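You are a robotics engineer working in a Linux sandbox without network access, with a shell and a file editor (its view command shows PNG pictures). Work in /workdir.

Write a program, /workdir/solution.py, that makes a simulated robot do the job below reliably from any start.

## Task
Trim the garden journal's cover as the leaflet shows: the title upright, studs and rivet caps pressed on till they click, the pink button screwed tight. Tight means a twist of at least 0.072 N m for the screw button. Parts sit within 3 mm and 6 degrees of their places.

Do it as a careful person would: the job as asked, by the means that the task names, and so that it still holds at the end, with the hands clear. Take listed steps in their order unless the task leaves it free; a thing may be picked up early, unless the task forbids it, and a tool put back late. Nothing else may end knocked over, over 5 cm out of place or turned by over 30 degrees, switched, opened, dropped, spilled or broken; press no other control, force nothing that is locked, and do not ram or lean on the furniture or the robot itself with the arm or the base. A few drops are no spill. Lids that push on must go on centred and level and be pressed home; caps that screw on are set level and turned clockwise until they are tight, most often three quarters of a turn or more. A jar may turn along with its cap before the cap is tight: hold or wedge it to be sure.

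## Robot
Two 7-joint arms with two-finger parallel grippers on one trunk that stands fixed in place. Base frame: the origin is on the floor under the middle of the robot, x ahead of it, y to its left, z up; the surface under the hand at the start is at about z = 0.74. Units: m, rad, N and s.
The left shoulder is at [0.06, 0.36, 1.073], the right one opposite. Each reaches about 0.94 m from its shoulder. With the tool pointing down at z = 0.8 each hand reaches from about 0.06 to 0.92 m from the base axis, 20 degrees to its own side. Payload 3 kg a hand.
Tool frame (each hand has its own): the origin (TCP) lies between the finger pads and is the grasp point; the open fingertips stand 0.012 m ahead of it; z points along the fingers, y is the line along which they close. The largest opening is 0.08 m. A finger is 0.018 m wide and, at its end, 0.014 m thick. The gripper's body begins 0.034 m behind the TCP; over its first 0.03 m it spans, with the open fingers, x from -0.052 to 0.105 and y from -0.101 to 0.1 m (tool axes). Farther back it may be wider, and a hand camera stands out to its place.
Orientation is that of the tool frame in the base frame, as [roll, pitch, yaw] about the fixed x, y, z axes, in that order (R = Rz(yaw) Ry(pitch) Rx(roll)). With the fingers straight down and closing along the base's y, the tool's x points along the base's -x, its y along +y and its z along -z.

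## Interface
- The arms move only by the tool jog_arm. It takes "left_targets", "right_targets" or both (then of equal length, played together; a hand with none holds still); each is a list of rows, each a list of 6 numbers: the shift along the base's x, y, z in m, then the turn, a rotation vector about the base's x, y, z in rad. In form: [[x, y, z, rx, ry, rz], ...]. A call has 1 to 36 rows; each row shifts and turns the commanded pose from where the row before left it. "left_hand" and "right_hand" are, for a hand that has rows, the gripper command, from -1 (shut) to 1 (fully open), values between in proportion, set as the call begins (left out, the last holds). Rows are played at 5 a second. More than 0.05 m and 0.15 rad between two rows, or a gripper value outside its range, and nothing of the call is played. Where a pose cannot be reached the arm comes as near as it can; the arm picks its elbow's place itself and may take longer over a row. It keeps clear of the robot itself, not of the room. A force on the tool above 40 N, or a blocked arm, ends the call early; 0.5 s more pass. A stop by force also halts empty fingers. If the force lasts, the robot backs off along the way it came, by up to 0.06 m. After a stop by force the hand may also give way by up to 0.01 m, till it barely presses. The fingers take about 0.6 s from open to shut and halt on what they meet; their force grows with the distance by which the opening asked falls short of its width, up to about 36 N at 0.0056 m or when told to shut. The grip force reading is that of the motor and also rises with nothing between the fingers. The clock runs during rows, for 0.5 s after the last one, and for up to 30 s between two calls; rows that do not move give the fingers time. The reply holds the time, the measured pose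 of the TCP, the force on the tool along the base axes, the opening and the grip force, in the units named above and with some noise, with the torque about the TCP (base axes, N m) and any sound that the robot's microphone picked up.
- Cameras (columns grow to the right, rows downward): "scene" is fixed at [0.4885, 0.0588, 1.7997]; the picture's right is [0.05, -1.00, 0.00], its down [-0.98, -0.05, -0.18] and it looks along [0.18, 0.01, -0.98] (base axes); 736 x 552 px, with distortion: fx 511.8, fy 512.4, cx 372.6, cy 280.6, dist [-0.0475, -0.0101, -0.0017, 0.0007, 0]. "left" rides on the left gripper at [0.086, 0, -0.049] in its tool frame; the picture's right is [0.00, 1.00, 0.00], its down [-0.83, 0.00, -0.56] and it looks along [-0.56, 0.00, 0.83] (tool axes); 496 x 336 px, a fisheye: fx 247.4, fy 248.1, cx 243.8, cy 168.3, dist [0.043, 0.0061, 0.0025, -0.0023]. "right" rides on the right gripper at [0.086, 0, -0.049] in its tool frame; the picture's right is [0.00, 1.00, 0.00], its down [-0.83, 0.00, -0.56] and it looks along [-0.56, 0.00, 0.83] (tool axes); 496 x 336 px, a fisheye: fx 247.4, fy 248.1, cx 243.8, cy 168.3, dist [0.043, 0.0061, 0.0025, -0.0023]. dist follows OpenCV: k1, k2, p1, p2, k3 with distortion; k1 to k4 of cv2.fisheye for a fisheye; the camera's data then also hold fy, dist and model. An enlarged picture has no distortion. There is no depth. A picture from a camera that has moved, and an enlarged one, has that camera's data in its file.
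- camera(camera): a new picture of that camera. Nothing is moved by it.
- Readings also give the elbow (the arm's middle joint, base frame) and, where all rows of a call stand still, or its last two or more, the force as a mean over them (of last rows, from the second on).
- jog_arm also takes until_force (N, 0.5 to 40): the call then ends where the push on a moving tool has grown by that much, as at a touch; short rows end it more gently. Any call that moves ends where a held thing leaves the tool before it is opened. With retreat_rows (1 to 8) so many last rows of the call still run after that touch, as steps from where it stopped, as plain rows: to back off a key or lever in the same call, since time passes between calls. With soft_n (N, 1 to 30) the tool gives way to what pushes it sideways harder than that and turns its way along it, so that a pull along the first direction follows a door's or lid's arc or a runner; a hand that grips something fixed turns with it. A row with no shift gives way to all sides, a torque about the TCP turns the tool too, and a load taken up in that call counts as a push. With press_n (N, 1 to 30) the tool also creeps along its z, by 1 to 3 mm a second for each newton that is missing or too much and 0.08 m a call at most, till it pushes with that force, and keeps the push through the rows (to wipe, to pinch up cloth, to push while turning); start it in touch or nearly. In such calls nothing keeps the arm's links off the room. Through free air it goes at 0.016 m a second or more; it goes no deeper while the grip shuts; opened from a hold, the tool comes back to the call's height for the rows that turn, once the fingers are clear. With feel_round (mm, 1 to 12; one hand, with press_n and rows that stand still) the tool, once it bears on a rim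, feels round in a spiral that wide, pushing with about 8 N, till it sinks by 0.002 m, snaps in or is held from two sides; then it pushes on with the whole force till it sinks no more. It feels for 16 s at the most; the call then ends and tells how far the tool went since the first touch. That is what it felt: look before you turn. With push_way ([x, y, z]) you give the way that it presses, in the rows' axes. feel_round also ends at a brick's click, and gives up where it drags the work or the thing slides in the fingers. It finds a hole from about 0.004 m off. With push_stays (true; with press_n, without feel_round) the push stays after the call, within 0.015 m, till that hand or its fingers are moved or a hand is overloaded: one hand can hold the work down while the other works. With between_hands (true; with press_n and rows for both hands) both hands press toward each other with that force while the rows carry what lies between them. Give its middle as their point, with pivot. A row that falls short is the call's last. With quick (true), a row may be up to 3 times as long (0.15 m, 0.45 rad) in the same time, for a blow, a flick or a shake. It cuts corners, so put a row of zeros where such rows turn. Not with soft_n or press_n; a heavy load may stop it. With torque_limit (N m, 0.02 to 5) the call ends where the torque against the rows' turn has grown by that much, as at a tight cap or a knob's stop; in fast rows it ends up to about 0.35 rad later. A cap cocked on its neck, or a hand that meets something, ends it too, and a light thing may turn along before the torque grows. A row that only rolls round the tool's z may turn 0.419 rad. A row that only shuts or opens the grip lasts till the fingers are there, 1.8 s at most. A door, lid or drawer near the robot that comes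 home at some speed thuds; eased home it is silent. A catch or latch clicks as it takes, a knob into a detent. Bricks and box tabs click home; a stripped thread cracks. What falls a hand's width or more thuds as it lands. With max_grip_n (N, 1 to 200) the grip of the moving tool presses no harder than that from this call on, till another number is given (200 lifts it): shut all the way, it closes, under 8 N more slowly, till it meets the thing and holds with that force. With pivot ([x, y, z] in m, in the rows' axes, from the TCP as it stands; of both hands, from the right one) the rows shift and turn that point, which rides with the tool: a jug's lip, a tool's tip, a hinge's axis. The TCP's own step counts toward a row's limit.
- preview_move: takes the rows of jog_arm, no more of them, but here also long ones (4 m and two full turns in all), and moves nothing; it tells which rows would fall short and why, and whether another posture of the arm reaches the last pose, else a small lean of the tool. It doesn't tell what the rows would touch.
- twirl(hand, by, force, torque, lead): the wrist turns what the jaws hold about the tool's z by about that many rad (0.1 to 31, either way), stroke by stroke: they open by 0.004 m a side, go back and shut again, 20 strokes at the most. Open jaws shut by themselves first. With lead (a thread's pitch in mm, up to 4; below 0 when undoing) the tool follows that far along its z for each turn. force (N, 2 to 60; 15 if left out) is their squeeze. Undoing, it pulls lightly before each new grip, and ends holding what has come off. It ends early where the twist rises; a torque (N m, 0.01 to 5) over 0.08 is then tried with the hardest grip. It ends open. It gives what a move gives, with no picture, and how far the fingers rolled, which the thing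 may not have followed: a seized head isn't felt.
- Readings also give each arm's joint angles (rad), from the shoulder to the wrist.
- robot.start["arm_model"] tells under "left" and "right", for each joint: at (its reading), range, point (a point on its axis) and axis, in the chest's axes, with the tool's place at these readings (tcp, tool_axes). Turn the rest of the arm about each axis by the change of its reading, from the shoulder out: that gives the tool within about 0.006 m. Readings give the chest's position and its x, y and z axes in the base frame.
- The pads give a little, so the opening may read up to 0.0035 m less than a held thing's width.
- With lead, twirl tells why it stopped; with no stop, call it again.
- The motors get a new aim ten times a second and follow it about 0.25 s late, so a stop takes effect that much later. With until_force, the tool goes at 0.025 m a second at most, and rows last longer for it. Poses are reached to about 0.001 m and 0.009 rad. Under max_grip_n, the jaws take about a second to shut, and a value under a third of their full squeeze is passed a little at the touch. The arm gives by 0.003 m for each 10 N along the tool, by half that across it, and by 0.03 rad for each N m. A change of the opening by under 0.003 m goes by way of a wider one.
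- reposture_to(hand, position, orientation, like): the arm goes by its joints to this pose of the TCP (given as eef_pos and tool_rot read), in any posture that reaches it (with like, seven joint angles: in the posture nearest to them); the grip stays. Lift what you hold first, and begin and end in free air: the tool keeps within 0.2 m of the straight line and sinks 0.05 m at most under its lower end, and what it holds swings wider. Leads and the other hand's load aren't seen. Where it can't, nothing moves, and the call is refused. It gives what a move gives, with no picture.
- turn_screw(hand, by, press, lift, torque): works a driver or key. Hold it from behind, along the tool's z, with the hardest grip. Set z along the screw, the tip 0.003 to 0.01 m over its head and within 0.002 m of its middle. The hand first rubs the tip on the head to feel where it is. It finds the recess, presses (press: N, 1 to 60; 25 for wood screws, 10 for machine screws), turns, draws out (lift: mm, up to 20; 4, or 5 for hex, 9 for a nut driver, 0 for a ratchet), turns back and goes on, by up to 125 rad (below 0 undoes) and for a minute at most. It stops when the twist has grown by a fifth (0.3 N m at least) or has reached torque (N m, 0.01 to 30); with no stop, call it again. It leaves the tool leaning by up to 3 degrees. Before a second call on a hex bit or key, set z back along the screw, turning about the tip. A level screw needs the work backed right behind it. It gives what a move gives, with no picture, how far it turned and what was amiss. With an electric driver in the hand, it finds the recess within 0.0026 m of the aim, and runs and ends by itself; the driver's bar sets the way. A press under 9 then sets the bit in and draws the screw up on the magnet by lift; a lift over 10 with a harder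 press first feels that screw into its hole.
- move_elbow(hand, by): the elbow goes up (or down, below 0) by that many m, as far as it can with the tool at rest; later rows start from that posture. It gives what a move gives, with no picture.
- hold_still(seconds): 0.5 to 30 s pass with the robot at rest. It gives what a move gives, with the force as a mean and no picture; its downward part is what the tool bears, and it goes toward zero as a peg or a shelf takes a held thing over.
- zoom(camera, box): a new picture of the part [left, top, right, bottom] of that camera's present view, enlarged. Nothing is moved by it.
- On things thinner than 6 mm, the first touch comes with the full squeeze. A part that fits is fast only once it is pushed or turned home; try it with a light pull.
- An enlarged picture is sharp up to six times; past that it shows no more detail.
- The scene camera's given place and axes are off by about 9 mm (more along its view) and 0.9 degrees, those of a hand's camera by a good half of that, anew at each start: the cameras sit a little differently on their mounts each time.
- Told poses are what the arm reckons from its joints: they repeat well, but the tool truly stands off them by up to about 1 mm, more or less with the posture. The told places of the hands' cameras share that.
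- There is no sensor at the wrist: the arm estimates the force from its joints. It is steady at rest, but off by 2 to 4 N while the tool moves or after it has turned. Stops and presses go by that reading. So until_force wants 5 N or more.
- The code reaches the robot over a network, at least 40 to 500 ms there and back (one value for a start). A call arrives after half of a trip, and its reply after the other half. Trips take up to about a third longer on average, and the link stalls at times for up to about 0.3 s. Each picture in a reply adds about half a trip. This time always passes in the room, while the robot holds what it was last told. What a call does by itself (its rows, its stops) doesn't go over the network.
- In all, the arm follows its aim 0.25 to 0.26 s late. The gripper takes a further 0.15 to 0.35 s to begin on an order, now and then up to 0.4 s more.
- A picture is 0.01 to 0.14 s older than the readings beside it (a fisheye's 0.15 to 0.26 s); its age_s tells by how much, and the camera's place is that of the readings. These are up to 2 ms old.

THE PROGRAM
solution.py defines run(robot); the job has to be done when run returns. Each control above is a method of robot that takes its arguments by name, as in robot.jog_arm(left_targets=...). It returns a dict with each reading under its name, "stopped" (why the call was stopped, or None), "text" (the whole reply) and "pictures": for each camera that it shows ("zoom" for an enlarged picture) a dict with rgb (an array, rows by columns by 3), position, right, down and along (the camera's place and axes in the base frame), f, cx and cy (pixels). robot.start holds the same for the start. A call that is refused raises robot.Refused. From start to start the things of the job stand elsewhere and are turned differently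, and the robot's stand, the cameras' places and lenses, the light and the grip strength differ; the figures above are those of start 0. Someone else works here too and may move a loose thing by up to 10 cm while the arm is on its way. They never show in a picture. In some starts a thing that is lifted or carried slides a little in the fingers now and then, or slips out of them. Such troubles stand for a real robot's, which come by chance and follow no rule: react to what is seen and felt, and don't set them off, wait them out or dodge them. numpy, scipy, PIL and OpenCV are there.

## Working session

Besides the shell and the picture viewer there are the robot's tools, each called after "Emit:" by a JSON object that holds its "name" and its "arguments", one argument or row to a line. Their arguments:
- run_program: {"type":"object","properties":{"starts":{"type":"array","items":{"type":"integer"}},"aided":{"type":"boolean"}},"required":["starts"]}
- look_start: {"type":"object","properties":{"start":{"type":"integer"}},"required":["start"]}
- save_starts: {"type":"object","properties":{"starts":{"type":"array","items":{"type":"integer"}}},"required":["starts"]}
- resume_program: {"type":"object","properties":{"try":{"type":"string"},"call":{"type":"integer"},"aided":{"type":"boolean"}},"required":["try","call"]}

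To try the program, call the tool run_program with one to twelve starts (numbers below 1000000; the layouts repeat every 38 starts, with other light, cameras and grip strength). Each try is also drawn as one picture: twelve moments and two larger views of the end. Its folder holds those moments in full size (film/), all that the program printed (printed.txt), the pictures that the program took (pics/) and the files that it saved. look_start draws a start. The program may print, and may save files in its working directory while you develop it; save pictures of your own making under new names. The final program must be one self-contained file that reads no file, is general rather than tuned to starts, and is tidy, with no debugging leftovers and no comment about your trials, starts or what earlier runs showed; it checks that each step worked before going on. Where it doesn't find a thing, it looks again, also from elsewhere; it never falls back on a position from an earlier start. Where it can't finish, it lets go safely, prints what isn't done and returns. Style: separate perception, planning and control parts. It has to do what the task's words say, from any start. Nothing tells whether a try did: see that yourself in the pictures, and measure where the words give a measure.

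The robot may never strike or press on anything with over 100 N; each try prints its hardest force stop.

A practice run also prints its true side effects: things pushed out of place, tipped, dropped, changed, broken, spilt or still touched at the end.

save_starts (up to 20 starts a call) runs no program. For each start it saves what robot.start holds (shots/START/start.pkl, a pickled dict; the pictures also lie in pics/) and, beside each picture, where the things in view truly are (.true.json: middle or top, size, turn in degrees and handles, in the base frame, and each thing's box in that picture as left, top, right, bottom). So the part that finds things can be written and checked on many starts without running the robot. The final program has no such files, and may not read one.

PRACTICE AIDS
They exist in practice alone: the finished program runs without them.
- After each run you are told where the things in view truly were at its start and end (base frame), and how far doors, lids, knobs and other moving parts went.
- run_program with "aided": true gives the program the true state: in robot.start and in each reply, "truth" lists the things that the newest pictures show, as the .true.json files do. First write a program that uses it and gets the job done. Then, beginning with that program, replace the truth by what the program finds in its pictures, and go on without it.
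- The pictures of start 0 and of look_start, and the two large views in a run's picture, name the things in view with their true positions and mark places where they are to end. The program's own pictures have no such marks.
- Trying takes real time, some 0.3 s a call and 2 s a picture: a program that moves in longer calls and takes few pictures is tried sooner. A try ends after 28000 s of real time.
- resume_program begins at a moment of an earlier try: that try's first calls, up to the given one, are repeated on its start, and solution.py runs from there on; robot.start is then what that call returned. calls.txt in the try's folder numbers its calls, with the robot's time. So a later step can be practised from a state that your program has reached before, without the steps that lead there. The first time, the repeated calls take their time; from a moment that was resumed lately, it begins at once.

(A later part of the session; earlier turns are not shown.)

Emit:
{"name": "run_program", "arguments": {
  "starts": [20,21,22,23,24,25,2,12,15,18],
  "aided": true
}}

```text
start 20: the program ran to its end; ended at 795 s after 321 calls; force stops 0; side effects: none; picture: runs/035_start20/film.png
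truly, at the start (base frame, m): title card middle [0.677, 0.306, 0.758], turned -83.0 degrees; label frame middle [0.612, 0.298, 0.759], turned -83.0 degrees; lace rosette middle [0.536, 0.323, 0.759], turned -83.0 degrees; copper bezel middle [0.547, 0.241, 0.76], turned -83.0 degrees; key charm middle [0.817, -0.081, 0.759], turned -94.0 degrees; corner stud middle [0.747, -0.072, 0.746], turned -133.0 degrees; corner stud middle [0.837, -0.233, 0.746], turned -178.0 degrees; corner stud middle [0.766, -0.23, 0.746], turned 121.0 degrees; corner stud middle [0.616, -0.241, 0.746], turned -47.0 degrees; rivet cap middle [0.797, 0.235, 0.745], turned -130.0 degrees; rivet cap middle [0.408, -0.161, 0.745], turned 72.0 degrees; rivet cap middle [0.519, -0.044, 0.745], turned -91.0 degrees; screw button middle [0.698, -0.112, 0.748], turned -19.0 degrees; peg board middle [0.605, 0.297, 0.751], turned -83.0 degrees; charm rest middle [0.817, -0.08, 0.751], turned -94.0 degrees; garden journal middle [0.69, 0.1, 0.774], turned -90.0 degrees
truly, at the end (base frame, m): title card middle [0.74, 0.096, 0.783], turned -90.0 degrees; label frame middle [0.739, 0.096, 0.787], turned -90.0 degrees; lace rosette middle [0.536, 0.323, 0.759], turned -83.0 degrees; copper bezel middle [0.547, 0.241, 0.76], turned -83.0 degrees; key charm middle [0.681, -0.013, 0.742], turned -138.0 degrees; corner stud middle [0.747, -0.072, 0.746], turned -133.0 degrees; corner stud middle [0.837, -0.233, 0.746], turned -178.0 degrees; corner stud middle [0.766, -0.23, 0.746], turned 121.0 degrees; corner stud middle [0.616, -0.241, 0.746], turned -47.0 degrees; rivet cap middle [0.797, 0.235, 0.745], turned -130.0 degrees; rivet cap middle [0.408, -0.161, 0.745], turned 72.0 degrees; rivet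 cap middle [0.519, -0.044, 0.745], turned -91.0 degrees; screw button middle [0.698, -0.112, 0.748], turned -19.0 degrees; peg board middle [0.605, 0.297, 0.751], turned -83.0 degrees
Setback: DROPPED title card.
Setback: DROPPED key charm.
Setback: the hand met something beside the part.
Setback: the hand met something beside the part.
Setback: the hand met something beside the part.
Setback: the hand met something beside the part.
Setback: the hand met something beside the part.
Setback: the hand met something beside the part.
Setback: the hand met something beside the part.
Not done: key charm (key); rivet cap (label, spine side); rivet cap (label, open side); rivet cap (key); lace rosette (screw); copper bezel (screw); screw button (screw); corner stud (head, spine side); corner stud (head, open side); corner stud (foot, spine side); corner stud (foot, open side)

start 21: the program ran to its end; ended at 1241 s after 554 calls; force stops 0; side effects: none; picture: runs/035_start21/film.png
truly, at the start (base frame, m): title card middle [0.654, 0.201, 0.758], turned -105.0 degrees; label frame middle [0.592, 0.218, 0.759], turned -105.0 degrees; lace rosette middle [0.531, 0.271, 0.759], turned -105.0 degrees; copper bezel middle [0.51, 0.19, 0.76], turned -105.0 degrees; key charm middle [0.825, -0.244, 0.759], turned -67.0 degrees; corner stud middle [0.652, -0.336, 0.746], turned 73.0 degrees; corner stud middle [0.566, -0.18, 0.746], turned -78.0 degrees; corner stud middle [0.512, -0.182, 0.746], turned 165.0 degrees; corner stud middle [0.725, -0.211, 0.746], turned -127.0 degrees; rivet cap middle [0.579, -0.247, 0.745], turned 39.0 degrees; rivet cap middle [0.81, -0.333, 0.745], turned 86.0 degrees; rivet cap middle [0.806, -0.126, 0.745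], turned -13.0 degrees; screw button middle [0.513, -0.27, 0.748], turned 5.0 degrees; peg board middle [0.584, 0.22, 0.751], turned -105.0 degrees; garden journal middle [0.69, 0.0, 0.774], turned -90.0 degrees; charm rest middle [0.825, -0.244, 0.751], turned -67.0 degrees
truly, at the end (base frame, m): title card middle [0.74, -0.005, 0.783], turned -90.0 degrees; label frame middle [0.74, -0.005, 0.787], turned -90.0 degrees; lace rosette middle [0.681, -0.004, 0.784], turned -90.0 degrees; copper bezel middle [0.681, -0.005, 0.789], turned -149.0 degrees; key charm middle [0.627, -0.006, 0.784], turned -91.0 degrees; corner stud middle [0.775, -0.058, 0.788], turned 123.0 degrees; corner stud middle [0.607, 0.049, 0.788], turned -38.0 degrees; corner stud middle [0.775, 0.05, 0.788], turned -67.0 degrees; corner stud middle [0.607, -0.059, 0.788], turned -118.0 degrees; rivet cap middle [0.628, 0.019, 0.792], turned 59.0 degrees; rivet cap middle [0.74, -0.039, 0.795], turned 118.0 degrees; rivet cap middle [0.74, 0.031, 0.795], turned 55.0 degrees; screw button middle [0.681, -0.004, 0.8], turned 0.0 degrees
Setback: DROPPED title card.
Setback: DROPPED label frame.
Setback: the part did not come up with the fingers.
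Setback: the part did not come up with the fingers.
Setback: DROPPED screw button.
Setback: DROPPED corner stud.
Setback: DROPPED corner stud.
The cover is trimmed: 7 caps and studs clicked, and the button took 0.11 N m.

start 22: the program ran to its end; ended at 1073 s after 414 calls; force stops 0; side effects: none; picture: runs/035_start22/film.png
truly, at the start (base frame, m): title card middle [0.725, 0.325, 0.758], turned -58.0 degrees; label frame middle [0.67, 0.29, 0.759], turned -58.0 degrees; lace rosette middle [0.59, 0.281, 0.759], turned -58.0 degrees; copper bezel middle [0.635, 0.211, 0.76], turned -58.0 degrees; key charm middle [0.736, -0.254, 0.759], turned -95.0 degrees; corner stud middle [0.601, -0.142, 0.746], turned 132.0 degrees; corner stud middle [0.536, -0.249, 0.746], turned 145.0 degrees; corner stud middle [0.846, -0.276, 0.746], turned -1.0 degrees; corner stud middle [0.671, -0.321, 0.746], turned 78.0 degrees; rivet cap middle [0.539, 0.061, 0.745], turned 159.0 degrees; rivet cap middle [0.811, -0.16, 0.745], turned 120.0 degrees; rivet cap middle [0.718, -0.142, 0.745], turned -55.0 degrees; screw button middle [0.517, -0.331, 0.748], turned 136.0 degrees; peg board middle [0.663, 0.286, 0.751], turned -58.0 degrees; garden journal middle [0.69, 0.0, 0.774], turned -90.0 degrees; charm rest middle [0.736, -0.254, 0.751], turned -95.0 degrees
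truly, at the end (base frame, m): title card middle [0.74, -0.005, 0.783], turned -90.0 degrees; label frame middle [0.74, -0.005, 0.787], turned -90.0 degrees; lace rosette middle [0.681, -0.004, 0.784], turned -30.0 degrees; copper bezel middle [0.681, -0.004, 0.789], turned -69.0 degrees; key charm middle [0.628, -0.006, 0.784], turned -90.0 degrees; corner stud middle [0.775, 0.05, 0.788], turned 122.0 degrees; corner stud middle [0.607, 0.05, 0.788], turned 166.0 degrees; corner stud middle [0.607, -0.058, 0.788], turned 58.0 degrees; corner stud middle [0.775, -0.058, 0.788], turned 126.0 degrees; rivet cap middle [0.74, 0.031, 0.795], turned 139.0 degrees; rivet cap middle [0.74, -0.039, 0.795], turned 130.0 degrees; rivet cap middle [0.628, 0.02, 0.792], turned -37.0 degrees; screw button middle [0.681, -0.004, 0.8], turned 147.0 degrees
Setback: DROPPED key charm.
Setback: DROPPED corner stud.
The cover is trimmed: 7 caps and studs clicked, and the button took 0.11 N m.

start 23: the program ran to its end; ended at 1189 s after 455 calls; force stops 0; side effects: none; picture: runs/035_start23/film.png
truly, at the start (base frame, m): title card middle [0.67, 0.335, 0.758], turned -106.0 degrees; label frame middle [0.608, 0.353, 0.759], turned -106.0 degrees; lace rosette middle [0.549, 0.407, 0.759], turned -106.0 degrees; copper bezel middle [0.525, 0.327, 0.76], turned -106.0 degrees; key charm middle [0.692, -0.14, 0.759], turned -98.0 degrees; corner stud middle [0.481, 0.177, 0.746], turned -56.0 degrees; corner stud middle [0.439, -0.044, 0.746], turned 67.0 degrees; corner stud middle [0.748, -0.101, 0.746], turned -59.0 degrees; corner stud middle [0.811, -0.129, 0.746], turned 101.0 degrees; rivet cap middle [0.578, -0.16, 0.745], turned 75.0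 degrees; rivet cap middle [0.511, 0.018, 0.745], turned -179.0 degrees; rivet cap middle [0.557, -0.265, 0.745], turned 95.0 degrees; screw button middle [0.747, -0.051, 0.748], turned -165.0 degrees; peg board middle [0.601, 0.355, 0.751], turned -106.0 degrees; garden journal middle [0.69, 0.1, 0.774], turned -90.0 degrees; charm rest middle [0.692, -0.14, 0.751], turned -98.0 degrees
truly, at the end (base frame, m): title card middle [0.739, 0.096, 0.783], turned -90.0 degrees; label frame middle [0.739, 0.096, 0.787], turned -90.0 degrees; lace rosette middle [0.68, 0.096, 0.784], turned -90.0 degrees; copper bezel middle [0.68, 0.097, 0.789], turned -127.0 degrees; key charm middle [0.627, 0.094, 0.784], turned -90.0 degrees; corner stud middle [0.774, 0.042, 0.788], turned -174.0 degrees; corner stud middle [0.774, 0.15, 0.788], turned 58.0 degrees; corner stud middle [0.606, 0.15, 0.788], turned -29.0 degrees; corner stud middle [0.606, 0.042, 0.788], turned 171.0 degrees; rivet cap middle [0.739, 0.061, 0.795], turned 95.0 degrees; rivet cap middle [0.739, 0.131, 0.795], turned -160.0 degrees; rivet cap middle [0.627, 0.12, 0.792], turned 124.0 degrees; screw button middle [0.68, 0.096, 0.8], turned 166.0 degrees; peg board middle [0.601, 0.355, 0.751], turned -106.0 degrees
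Setback: DROPPED label frame.
Setback: DROPPED rivet cap.
Setback: DROPPED corner stud.
The cover is trimmed: 7 caps and studs clicked, and the button took 0.11 N m.

start 24: the program ran to its end; ended at 1099 s after 475 calls; force stops 0; side effects: none; picture: runs/035_start24/film.png
truly, at the start (base frame, m): title card middle [0.699, 0.318, 0.758], turned -120.0 degrees; label frame middle [0.643, 0.351, 0.759], turned -120.0 degrees; lace rosette middle [0.598, 0.417, 0.759], turned -120.0 degrees; copper bezel middle [0.557, 0.346, 0.76], turned -120.0 degrees; key charm middle [0.73, -0.137, 0.759], turned -76.0 degrees; corner stud middle [0.791, -0.288, 0.746], turned 125.0 degrees; corner stud middle [0.568, -0.239, 0.746], turned 20.0 degrees; corner stud middle [0.83, -0.076, 0.746], turned 136.0 degrees; corner stud middle [0.638, -0.076, 0.746], turned 51.0 degrees; rivet cap middle [0.834, -0.257, 0.745], turned 64.0 degrees; rivet cap middle [0.777, -0.032, 0.745], turned 72.0 degrees; rivet cap middle [0.582, -0.193, 0.745], turned -19.0 degrees; screw button middle [0.647, -0.264, 0.748], turned -27.0 degrees; peg board middle [0.637, 0.355, 0.751], turned -120.0 degrees; garden journal middle [0.69, 0.1, 0.774], turned -90.0 degrees; charm rest middle [0.73, -0.137, 0.751], turned -76.0 degrees
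truly, at the end (base frame, m): title card middle [0.739, 0.096, 0.783], turned -90.0 degrees; label frame middle [0.739, 0.096, 0.787], turned -90.0 degrees; lace rosette middle [0.68, 0.095, 0.784], turned -30.0 degrees; copper bezel middle [0.68, 0.096, 0.789], turned -76.0 degrees; key charm middle [0.627, 0.094, 0.784], turned -89.0 degrees; corner stud middle [0.607, 0.042, 0.788], turned 156.0 degrees; corner stud middle [0.774, 0.15, 0.788], turned 23.0 degrees; corner stud middle [0.775, 0.042, 0.788], turned 137.0 degrees; corner stud middle [0.606, 0.15, 0.788], turned 53.0 degrees; rivet cap middle [0.628, 0.12, 0.792], turned 105.0 degrees; rivet cap middle [0.74, 0.131, 0.795], turned 42.0 degrees; rivet cap middle [0.74, 0.061, 0.795], turned 1.0 degrees; screw button middle [0.681, 0.096, 0.8], turned -15.0 degrees; peg board middle [0.637, 0.355, 0.751], turned -120.0 degrees
Setback: DROPPED title card.
Setback: DROPPED lace rosette.
Setback: DROPPED copper bezel.
Setback: DROPPED screw button.
Setback: stopped in row 14 (right hand): the held thing left the tool; the commanded pose is now the measured one.
The cover is trimmed: 7 caps and studs clicked, and the button took 0.11 N m.

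start 25: the program ran to its end; ended at 1349 s after 499 calls; force stops 0; side effects: none; picture: runs/035_start25/film.png
truly, at the start (base frame, m): title card middle [0.678, 0.296, 0.758], turned -98.0 degrees; label frame middle [0.614, 0.306, 0.759], turned -98.0 degrees; lace rosette middle [0.548, 0.351, 0.759], turned -98.0 degrees; copper bezel middle [0.536, 0.269, 0.76], turned -98.0 degrees; key charm middle [0.809, -0.208, 0.759], turned -74.0 degrees; corner stud middle [0.76, -0.092, 0.746], turned -57.0 degrees; corner stud middle [0.622, -0.091, 0.746], turned -10.0 degrees; corner stud middle [0.54, -0.018, 0.746], turned 65.0 degrees; corner stud middle [0.661, -0.251, 0.746], turned -90.0 degrees; rivet cap middle [0.545, 0.099, 0.745], turned -130.0 degrees; rivet cap middle [0.821, -0.123, 0.745], turned -118.0 degrees; rivet cap middle [0.498, 0.093, 0.745], turned 168.0 degrees; screw button middle [0.562, -0.106, 0.748], turned 109.0 degrees; peg board middle [0.606, 0.307, 0.751], turned -98.0 degrees; garden journal middle [0.69, 0.05, 0.774], turned -90.0 degrees; charm rest middle [0.809, -0.207, 0.751], turned -74.0 degrees
truly, at the end (base frame, m): title card middle [0.739, 0.046, 0.783], turned -90.0 degrees; label frame middle [0.739, 0.046, 0.787], turned -90.0 degrees; lace rosette middle [0.68, 0.046, 0.784], turned -90.0 degrees; copper bezel middle [0.68, 0.046, 0.789], turned -113.0 degrees; key charm middle [0.627, 0.044, 0.784], turned -89.0 degrees; corner stud middle [0.606, 0.1, 0.788], turned -108.0 degrees; corner stud middle [0.774, 0.101, 0.788], turned -31.0 degrees; corner stud middle [0.774, -0.007, 0.788], turned 36.0 degrees; corner stud middle [0.606, -0.008, 0.788], turned -68.0 degrees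; rivet cap middle [0.739, 0.081, 0.795], turned -171.0 degrees; rivet cap middle [0.739, 0.011, 0.795], turned -69.0 degrees; rivet cap middle [0.627, 0.07, 0.792], turned 179.0 degrees; screw button middle [0.68, 0.046, 0.8], turned 98.0 degrees; peg board middle [0.608, 0.307, 0.751], turned -98.0 degrees
Setback: DROPPED title card.
Setback: stopped in row 9 (left hand): the held thing left the tool; the commanded pose is now the measured one.
Setback: DROPPED label frame.
Setback: DROPPED key charm.
Setback: DROPPED corner stud.
The cover is trimmed: 7 caps and studs clicked, and the button took 0.11 N m.

start 2: the program ran to its end; ended at 1189 s after 525 calls; force stops 0; side effects: none; picture: runs/035_start2/film.png
truly, at the start (base frame, m): title card middle [0.774, 0.358, 0.758], turned -95.0 degrees; label frame middle [0.709, 0.364, 0.759], turned -95.0 degrees; lace rosette middle [0.641, 0.406, 0.759], turned -95.0 degrees; copper bezel middle [0.633, 0.323, 0.76], turned -95.0 degrees; key charm middle [0.767, -0.151, 0.759], turned -125.0 degrees; corner stud middle [0.87, -0.184, 0.746], turned 80.0 degrees; corner stud middle [0.504, 0.131, 0.746], turned -72.0 degrees; corner stud middle [0.544, -0.154, 0.746], turned 107.0 degrees; corner stud middle [0.531, 0.01, 0.746], turned 47.0 degrees; rivet cap middle [0.845, 0.097, 0.745], turned -171.0 degrees; rivet cap middle [0.613, -0.097, 0.745], turned -28.0 degrees; rivet cap middle [0.476, -0.073, 0.745], turned -22.0 degrees; screw button middle [0.672, -0.116, 0.748], turned 38.0 degrees; peg board middle [0.702, 0.365, 0.751], turned -95.0 degrees; garden journal middle [0.69, 0.1, 0.774], turned -90.0 degrees; charm rest middle [0.768, -0.15, 0.751], turned -125.0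 degrees
truly, at the end (base frame, m): title card middle [0.74, 0.096, 0.783], turned -89.0 degrees; label frame middle [0.74, 0.096, 0.787], turned -90.0 degrees; lace rosette middle [0.681, 0.095, 0.784], turned -90.0 degrees; copper bezel middle [0.681, 0.095, 0.789], turned -115.0 degrees; key charm middle [0.628, 0.093, 0.784], turned -90.0 degrees; corner stud middle [0.607, 0.149, 0.788], turned 146.0 degrees; corner stud middle [0.775, 0.042, 0.788], turned -101.0 degrees; corner stud middle [0.607, 0.041, 0.788], turned 119.0 degrees; corner stud middle [0.775, 0.15, 0.788], turned 47.0 degrees; rivet cap middle [0.74, 0.131, 0.795], turned 169.0 degrees; rivet cap middle [0.74, 0.061, 0.795], turned -13.0 degrees; rivet cap middle [0.628, 0.119, 0.792], turned -2.0 degrees; screw button middle [0.681, 0.096, 0.8], turned 44.0 degrees
Setback: DROPPED rivet cap.
Setback: DROPPED title card.
Setback: DROPPED key charm.
Setback: the part did not come up with the fingers.
Setback: DROPPED screw button.
Setback: DROPPED corner stud.
The cover is trimmed: 7 caps and studs clicked, and the button took 0.11 N m.

start 12: the program ran to its end; ended at 1212 s after 477 calls; force stops 0; side effects: none; picture: runs/035_start12/film.png
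truly, at the start (base frame, m): title card middle [0.662, 0.298, 0.758], turned -53.0 degrees; label frame middle [0.61, 0.259, 0.759], turned -53.0 degrees; lace rosette middle [0.531, 0.243, 0.759], turned -53.0 degrees; copper bezel middle [0.582, 0.177, 0.76], turned -53.0 degrees; key charm middle [0.738, -0.268, 0.759], turned -114.0 degrees; corner stud middle [0.667, -0.174, 0.746], turned -97.0 degrees; corner stud middle [0.597, -0.322, 0.746], turned 130.0 degrees; corner stud middle [0.653, -0.427, 0.746], turned -125.0 degrees; corner stud middle [0.832, -0.074, 0.746], turned 150.0 degrees; rivet cap middle [0.577, -0.241, 0.745], turned 63.0 degrees; rivet cap middle [0.5, -0.113, 0.745], turned 128.0 degrees; rivet cap middle [0.723, -0.17, 0.745], turned -86.0 degrees; screw button middle [0.484, -0.034, 0.748], turned -171.0 degrees; peg board middle [0.604, 0.254, 0.751], turned -53.0 degrees; charm rest middle [0.738, -0.267, 0.751], turned -114.0 degrees; garden journal middle [0.69, 0.0, 0.774], turned -90.0 degrees
truly, at the end (base frame, m): title card middle [0.738, -0.004, 0.783], turned -90.0 degrees; label frame middle [0.738, -0.004, 0.787], turned -90.0 degrees; lace rosette middle [0.68, -0.004, 0.784], turned -30.0 degrees; copper bezel middle [0.68, -0.004, 0.789], turned -74.0 degrees; key charm middle [0.626, -0.006, 0.784], turned -89.0 degrees; corner stud middle [0.605, 0.05, 0.788], turned -79.0 degrees; corner stud middle [0.773, -0.058, 0.788], turned 178.0 degrees; corner stud middle [0.605, -0.058, 0.788], turned -94.0 degrees; corner stud middle [0.773, 0.05, 0.788], turned -148.0 degrees; rivet cap middle [0.738, -0.039, 0.795], turned 77.0 degrees; rivet cap middle [0.738, 0.031, 0.795], turned 179.0 degrees; rivet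 cap middle [0.626, 0.02, 0.792], turned -67.0 degrees; screw button middle [0.679, -0.004, 0.8], turned 178.0 degrees
Setback: DROPPED title card.
Setback: DROPPED key charm.
Setback: DROPPED rivet cap.
Setback: DROPPED rivet cap.
The cover is trimmed: 7 caps and studs clicked, and the button took 0.11 N m.

start 15: the program ran to its end; ended at 1214 s after 516 calls; force stops 0; side effects: none; picture: runs/035_start15/film.png
truly, at the start (base frame, m): title card middle [0.811, 0.348, 0.758], turned -76.0 degrees; label frame middle [0.748, 0.332, 0.759], turned -76.0 degrees; lace rosette middle [0.669, 0.348, 0.759], turned -76.0 degrees; copper bezel middle [0.69, 0.268, 0.76], turned -76.0 degrees; key charm middle [0.788, -0.146, 0.759], turned -116.0 degrees; corner stud middle [0.886, -0.043, 0.746], turned 37.0 degrees; corner stud middle [0.858, -0.171, 0.746], turned -37.0 degrees; corner stud middle [0.633, -0.316, 0.746], turned 51.0 degrees; corner stud middle [0.61, -0.047, 0.746], turned 167.0 degrees; rivet cap middle [0.561, -0.03, 0.745], turned -42.0 degrees; rivet cap middle [0.843, -0.014, 0.745], turned 123.0 degrees; rivet cap middle [0.681, -0.302, 0.745], turned 34.0 degrees; screw button middle [0.692, -0.027, 0.748], turned -120.0 degrees; charm rest middle [0.788, -0.145, 0.751], turned -116.0 degrees; garden journal middle [0.74, 0.1, 0.774], turned -90.0 degrees; peg board middle [0.74, 0.33, 0.751], turned -76.0 degrees
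truly, at the end (base frame, m): title card middle [0.789, 0.097, 0.783], turned -90.0 degrees; label frame middle [0.79, 0.097, 0.787], turned -90.0 degrees; lace rosette middle [0.73, 0.096, 0.784], turned -60.0 degrees; copper bezel middle [0.731, 0.096, 0.789], turned -97.0 degrees; key charm middle [0.677, 0.095, 0.784], turned -90.0 degrees; corner stud middle [0.656, 0.043, 0.788], turned -92.0 degrees; corner stud middle [0.657, 0.151, 0.788], turned 46.0 degrees; corner stud middle [0.824, 0.042, 0.788], turned 123.0 degrees; corner stud middle [0.825, 0.15, 0.788], turned -65.0 degrees; rivet cap middle [0.79, 0.131, 0.795], turned -23.0 degrees; rivet cap middle [0.79, 0.061, 0.795], turned -167.0 degrees; rivet cap middle [0.678, 0.12, 0.792], turned 47.0 degrees; screw button middle [0.731, 0.096, 0.8], turned -122.0 degrees
Setback: DROPPED title card.
Setback: DROPPED key charm.
Setback: DROPPED rivet cap.
Setback: DROPPED corner stud.
Setback: stopped in row 14 (right hand): the held thing left the tool; the commanded pose is now the measured one.
Setback: DROPPED corner stud.
The cover is trimmed: 7 caps and studs clicked, and the button took 0.11 N m.

start 18: the program ran to its end; ended at 1167 s after 508 calls; force stops 0; side effects: none; picture: runs/035_start18/film.png
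truly, at the start (base frame, m): title card middle [0.637, 0.348, 0.758], turned -58.0 degrees; label frame middle [0.582, 0.313, 0.759], turned -58.0 degrees; lace rosette middle [0.502, 0.305, 0.759], turned -58.0 degrees; copper bezel middle [0.546, 0.234, 0.76], turned -58.0 degrees; key charm middle [0.81, -0.09, 0.759], turned -117.0 degrees; corner stud middle [0.746, -0.215, 0.746], turned -14.0 degrees; corner stud middle [0.646, -0.156, 0.746], turned -45.0 degrees; corner stud middle [0.473, -0.14, 0.746], turned -55.0 degrees; corner stud middle [0.819, -0.274, 0.746], turned -130.0 degrees; rivet cap middle [0.563, -0.113, 0.745], turned -162.0 degrees; rivet cap middle [0.728, -0.135, 0.745], turned 85.0 degrees; rivet cap middle [0.906, -0.167, 0.745], turned -55.0 degrees; screw button middle [0.546, -0.044, 0.748], turned -154.0 degrees; peg board middle [0.576, 0.309, 0.751], turned -58.0 degrees; garden journal middle [0.69, 0.05, 0.774], turned -90.0 degrees; charm rest middle [0.811, -0.089, 0.751], turned -117.0 degrees
truly, at the end (base frame, m): title card middle [0.739, 0.046, 0.783], turned -90.0 degrees; label frame middle [0.738, 0.046, 0.787], turned -90.0 degrees; lace rosette middle [0.68, 0.047, 0.784], turned -30.0 degrees; copper bezel middle [0.68, 0.046, 0.789], turned -70.0 degrees; key charm middle [0.627, 0.045, 0.784], turned -90.0 degrees; corner stud middle [0.606, 0.1, 0.788], turned 16.0 degrees; corner stud middle [0.774, -0.007, 0.788], turned -94.0 degrees; corner stud middle [0.774, 0.101, 0.788], turned -57.0 degrees; corner stud middle [0.606, -0.008, 0.788], turned -100.0 degrees; rivet cap middle [0.739, 0.012, 0.795], turned -164.0 degrees; rivet cap middle [0.627, 0.07, 0.792], turned 97.0 degrees; rivet cap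 middle [0.739, 0.082, 0.795], turned -79.0 degrees; screw button middle [0.68, 0.046, 0.8], turned 136.0 degrees; peg board middle [0.576, 0.309, 0.751], turned -58.0 degrees
Setback: DROPPED title card.
Setback: DROPPED key charm.
Setback: DROPPED rivet cap.
Setback: DROPPED rivet cap.
Setback: DROPPED copper bezel.
Setback: DROPPED screw button.
The cover is trimmed: 7 caps and studs clicked, and the button took 0.11 N m.
```

```bash
cd /workdir; ls; ls dev; cat dev/t.sh; wc -l src/*
```

```text
build.sh
dev
good_033.py
pics
runs
shots
solution.py
src
start0
trace.txt
v
base.py
cal.pkl
cal0.pkl
cl.py
drop.py
drops.py
e1.py
e10.py
e11.py
e12.py
e13.py
e2.py
e3.py
e4.py
e5.py
e6.py
e7.py
e8.py
e9.py
ed.py
flip.py
geo.py
inks.npy
ld.py
many.py
marg2.py
margins.py
mont.py
p1.py
p2.py
p3.py
p4.py
p5.py
p6.py
p7.py
p8.py
p9.py
replay.py
rp.py
s1.py
s10.py
s2.py
s3.py
s4.py
s5.py
s6.py
s7.py
s8.py
s9.py
seq.py
sm.py
sol.py
spot.pkl
t.sh
t1.py
t10.py
t11.py
t2.py
t3.py
t4.py
t5.py
t6.py
t7.py
t8.py
t9.py
trace.py
u1.py
u10.py
u2.py
u3.py
u4.py
u5.py
u6.py
u7.py
u8.py
u9.py
unused.py
v1.py
v2.py
v3.py
v4.py
w1.py
w2.py
w3.py
w4.py
w5.py
w6.py
w7.py
w8.py
#!/bin/bash
# dev/t.sh RUN a b : compact trace
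grep -vE "> use|feel_to|journal P|> examine|changed by as much" /workdir/runs/$1/trace.txt | awk -v a=$2 -v b=$3 '$1>=a && $1<=b' | sed 's/  */ /g; s/ERR.*//' | cut -c1-115
   313 src/10_model.py
   219 src/20_view.py
   156 src/22_journal.py
   432 src/24_scene.py
   439 src/30_plan.py
   123 src/40_control.py
   531 src/50_job.py
  2213 total
```

```bash
cd /workdir; cat src/40_control.py
```

```text
# ======================================================================================
# Control
# ======================================================================================

STILL = [0.0] * 6
TOUCH = 7.0                                      # N: the push that ends a guarded move


class Setback(Exception):
    """A step did not go as planned."""


class Arm:
    """One arm with its gripper and camera."""

    def __init__(self, robot, side):
        self.robot, self.side = robot, side
        self.clicks = 0
        self.take(robot.start)
        self.camera = Camera(robot.start["pictures"][side], self.tool)
        chest = Pose(np.array(robot.start["chest position"]), np.transpose(robot.start["chest axes"]))
        self.reach = Reach(chest.outward(robot.start["arm_model"][side]["point"][0]))

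    def take(self, reply):
        """Keep the readings of a reply, and count the parts heard to click on, less those that pop off."""
        if f"{self.side}_eef_pos" in reply:
            self.tool = Pose(np.array(reply[f"{self.side}_eef_pos"]),
                             Rotation.from_euler("xyz", reply[f"{self.side}_tool_rot"]).as_matrix())
            self.opening = reply[f"{self.side}_opening"]
            self.joints = reply[f"{self.side}_joint angles"]
        heard = " ".join(line for line in (reply.get("text") or "").splitlines() if line.startswith("heard"))
        self.clicks += heard.count("snap") + heard.count("click") - heard.count("pop")
        return reply

    def jog(self, rows, opening=None, **options):
        """Play rows. Returns why the motion ended early, or None."""
        if opening is not None:
            options[f"{self.side}_hand"] = float(np.clip(2 * opening / FULL_OPENING - 1, -1, 1))
        for first in range(0, len(rows), 36):
            options[f"{self.side}_targets"] = [[float(value) for value in row] for row in rows[first:first + 36]]
            stopped = self.take(self.robot.jog_arm(**options))["stopped"]
            if stopped:
                return stopped
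        return None

    def follow(self, poses, stride=45 * MM, **options):
        """Go through the poses in straight lines and come to rest. The arm's aim moves in whole mm."""
        rows, last = [], self.tool
        for pose in poses:
            shift, rotation = np.round(pose.at - last.at, 3), turn_between(last.axes, pose.axes)
            count = int(max(np.linalg.norm(shift) / stride, np.linalg.norm(rotation) / 0.145)) + 1
            rows += [np.r_[shift, rotation] / count] * count
            last = last.moved(shift, rotation)
        return self.jog(rows + [STILL] * 2, **options)

    def move(self, *poses, **options):
        """Go through free air."""
        stopped = self.follow(poses, **options)
        if stopped:
            raise Setback(stopped)

    def settle(self, goal):
        """Go to a nearby pose as exactly as the arm can."""
        for _ in range(3):
            if (np.abs(goal.at - self.tool.at).max() < 0.6 * MM
                    and np.linalg.norm(turn_between(self.tool.axes, goal.axes)) < 0.6 * DEG):
                return
            self.move(goal, stride=15 * MM)
        if np.linalg.norm(goal.at - self.tool.at) > 2 * MM:
            raise Setback("the arm does not reach the pose")

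    @property
    def twisted(self):
        """Whether the elbow has wandered to the side, which takes the shoulder toward the end of its range."""
        return abs(self.joints[2]) > 0.7

    def untwist(self):
        """Bring the elbow back above the forearm. The tool ends where it is now, but needs free air all round."""
        straight = np.multiply(self.joints, [0, 1, 0, 1, 0, 1, 0])
        self.take(self.robot.reposture_to(hand=self.side, position=self.tool.at.tolist(), like=straight.tolist(),
                                          orientation=Rotation.from_matrix(self.tool.axes).as_euler("xyz").tolist()))

    def feel_to(self, height, stride=3 * MM):
        """Go straight up or down to a height, or till the tool twice meets something. Returns the way left."""
        for _ in range(2):
            way = height - self.tool.at[2]
            gently = [way + short for short in np.arange(5, 0, -1) * MM if way + short < 0]
            if not self.follow([self.tool.moved(step * UP) for step in (*gently, way)], stride, until_force=TOUCH):
                break
        return abs(self.tool.at[2] - height)

    def press(self, force, **options):
        """Push straight down."""
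        return self.jog([STILL] * 8, press_n=force, push_way=[0, 0, -1], **options)

    def draw_along(self, slide):
        """Slide slowly while bearing lightly on what lies under the fingertips."""
        count = int(np.linalg.norm(slide) / (1.5 * MM)) + 1
        rows = [STILL] * 4 + [[*slide / count, 0, 0, 0]] * count
        self.jog(rows, press_n=TOUCH, soft_n=2 * TOUCH, push_way=[0, 0, -1])

    def open(self, opening):
        if self.jog([STILL] * 4, opening):
            self.jog([STILL] * 4, opening)       # a stop by force has halted the fingers

    def twirl(self, angle, torque):
        """Turn what stands between the fingers as a screw. Returns whether it reached the torque."""
        lead = float(np.copysign(THREAD_PITCH / MM, angle))
        reply = self.take(self.robot.twirl(hand=self.side, by=angle, torque=torque, lead=lead))
        return "rose to the torque" in (reply["stopped"] or "")

    def holds(self, kind):
        return abs(self.opening - (kind.width - MM)) < 3 * MM

    def look(self, point=None, radius=np.inf, screens=()):
        """A view of what lies within a radius of a point, or the widest view that there is."""
        target = self.camera.mount.outward(UP) if point is None else self.tool.inward(point)
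        half_angle = np.arctan2(radius, np.linalg.norm(target - self.camera.mount.at))
        box = self.camera.box_round(target, max(0.17, half_angle))
        reply = self.take(self.robot.zoom(camera=self.side, box=box))
        return View(reply["pictures"]["zoom"], self.camera, self.tool, self.opening, screens)
```

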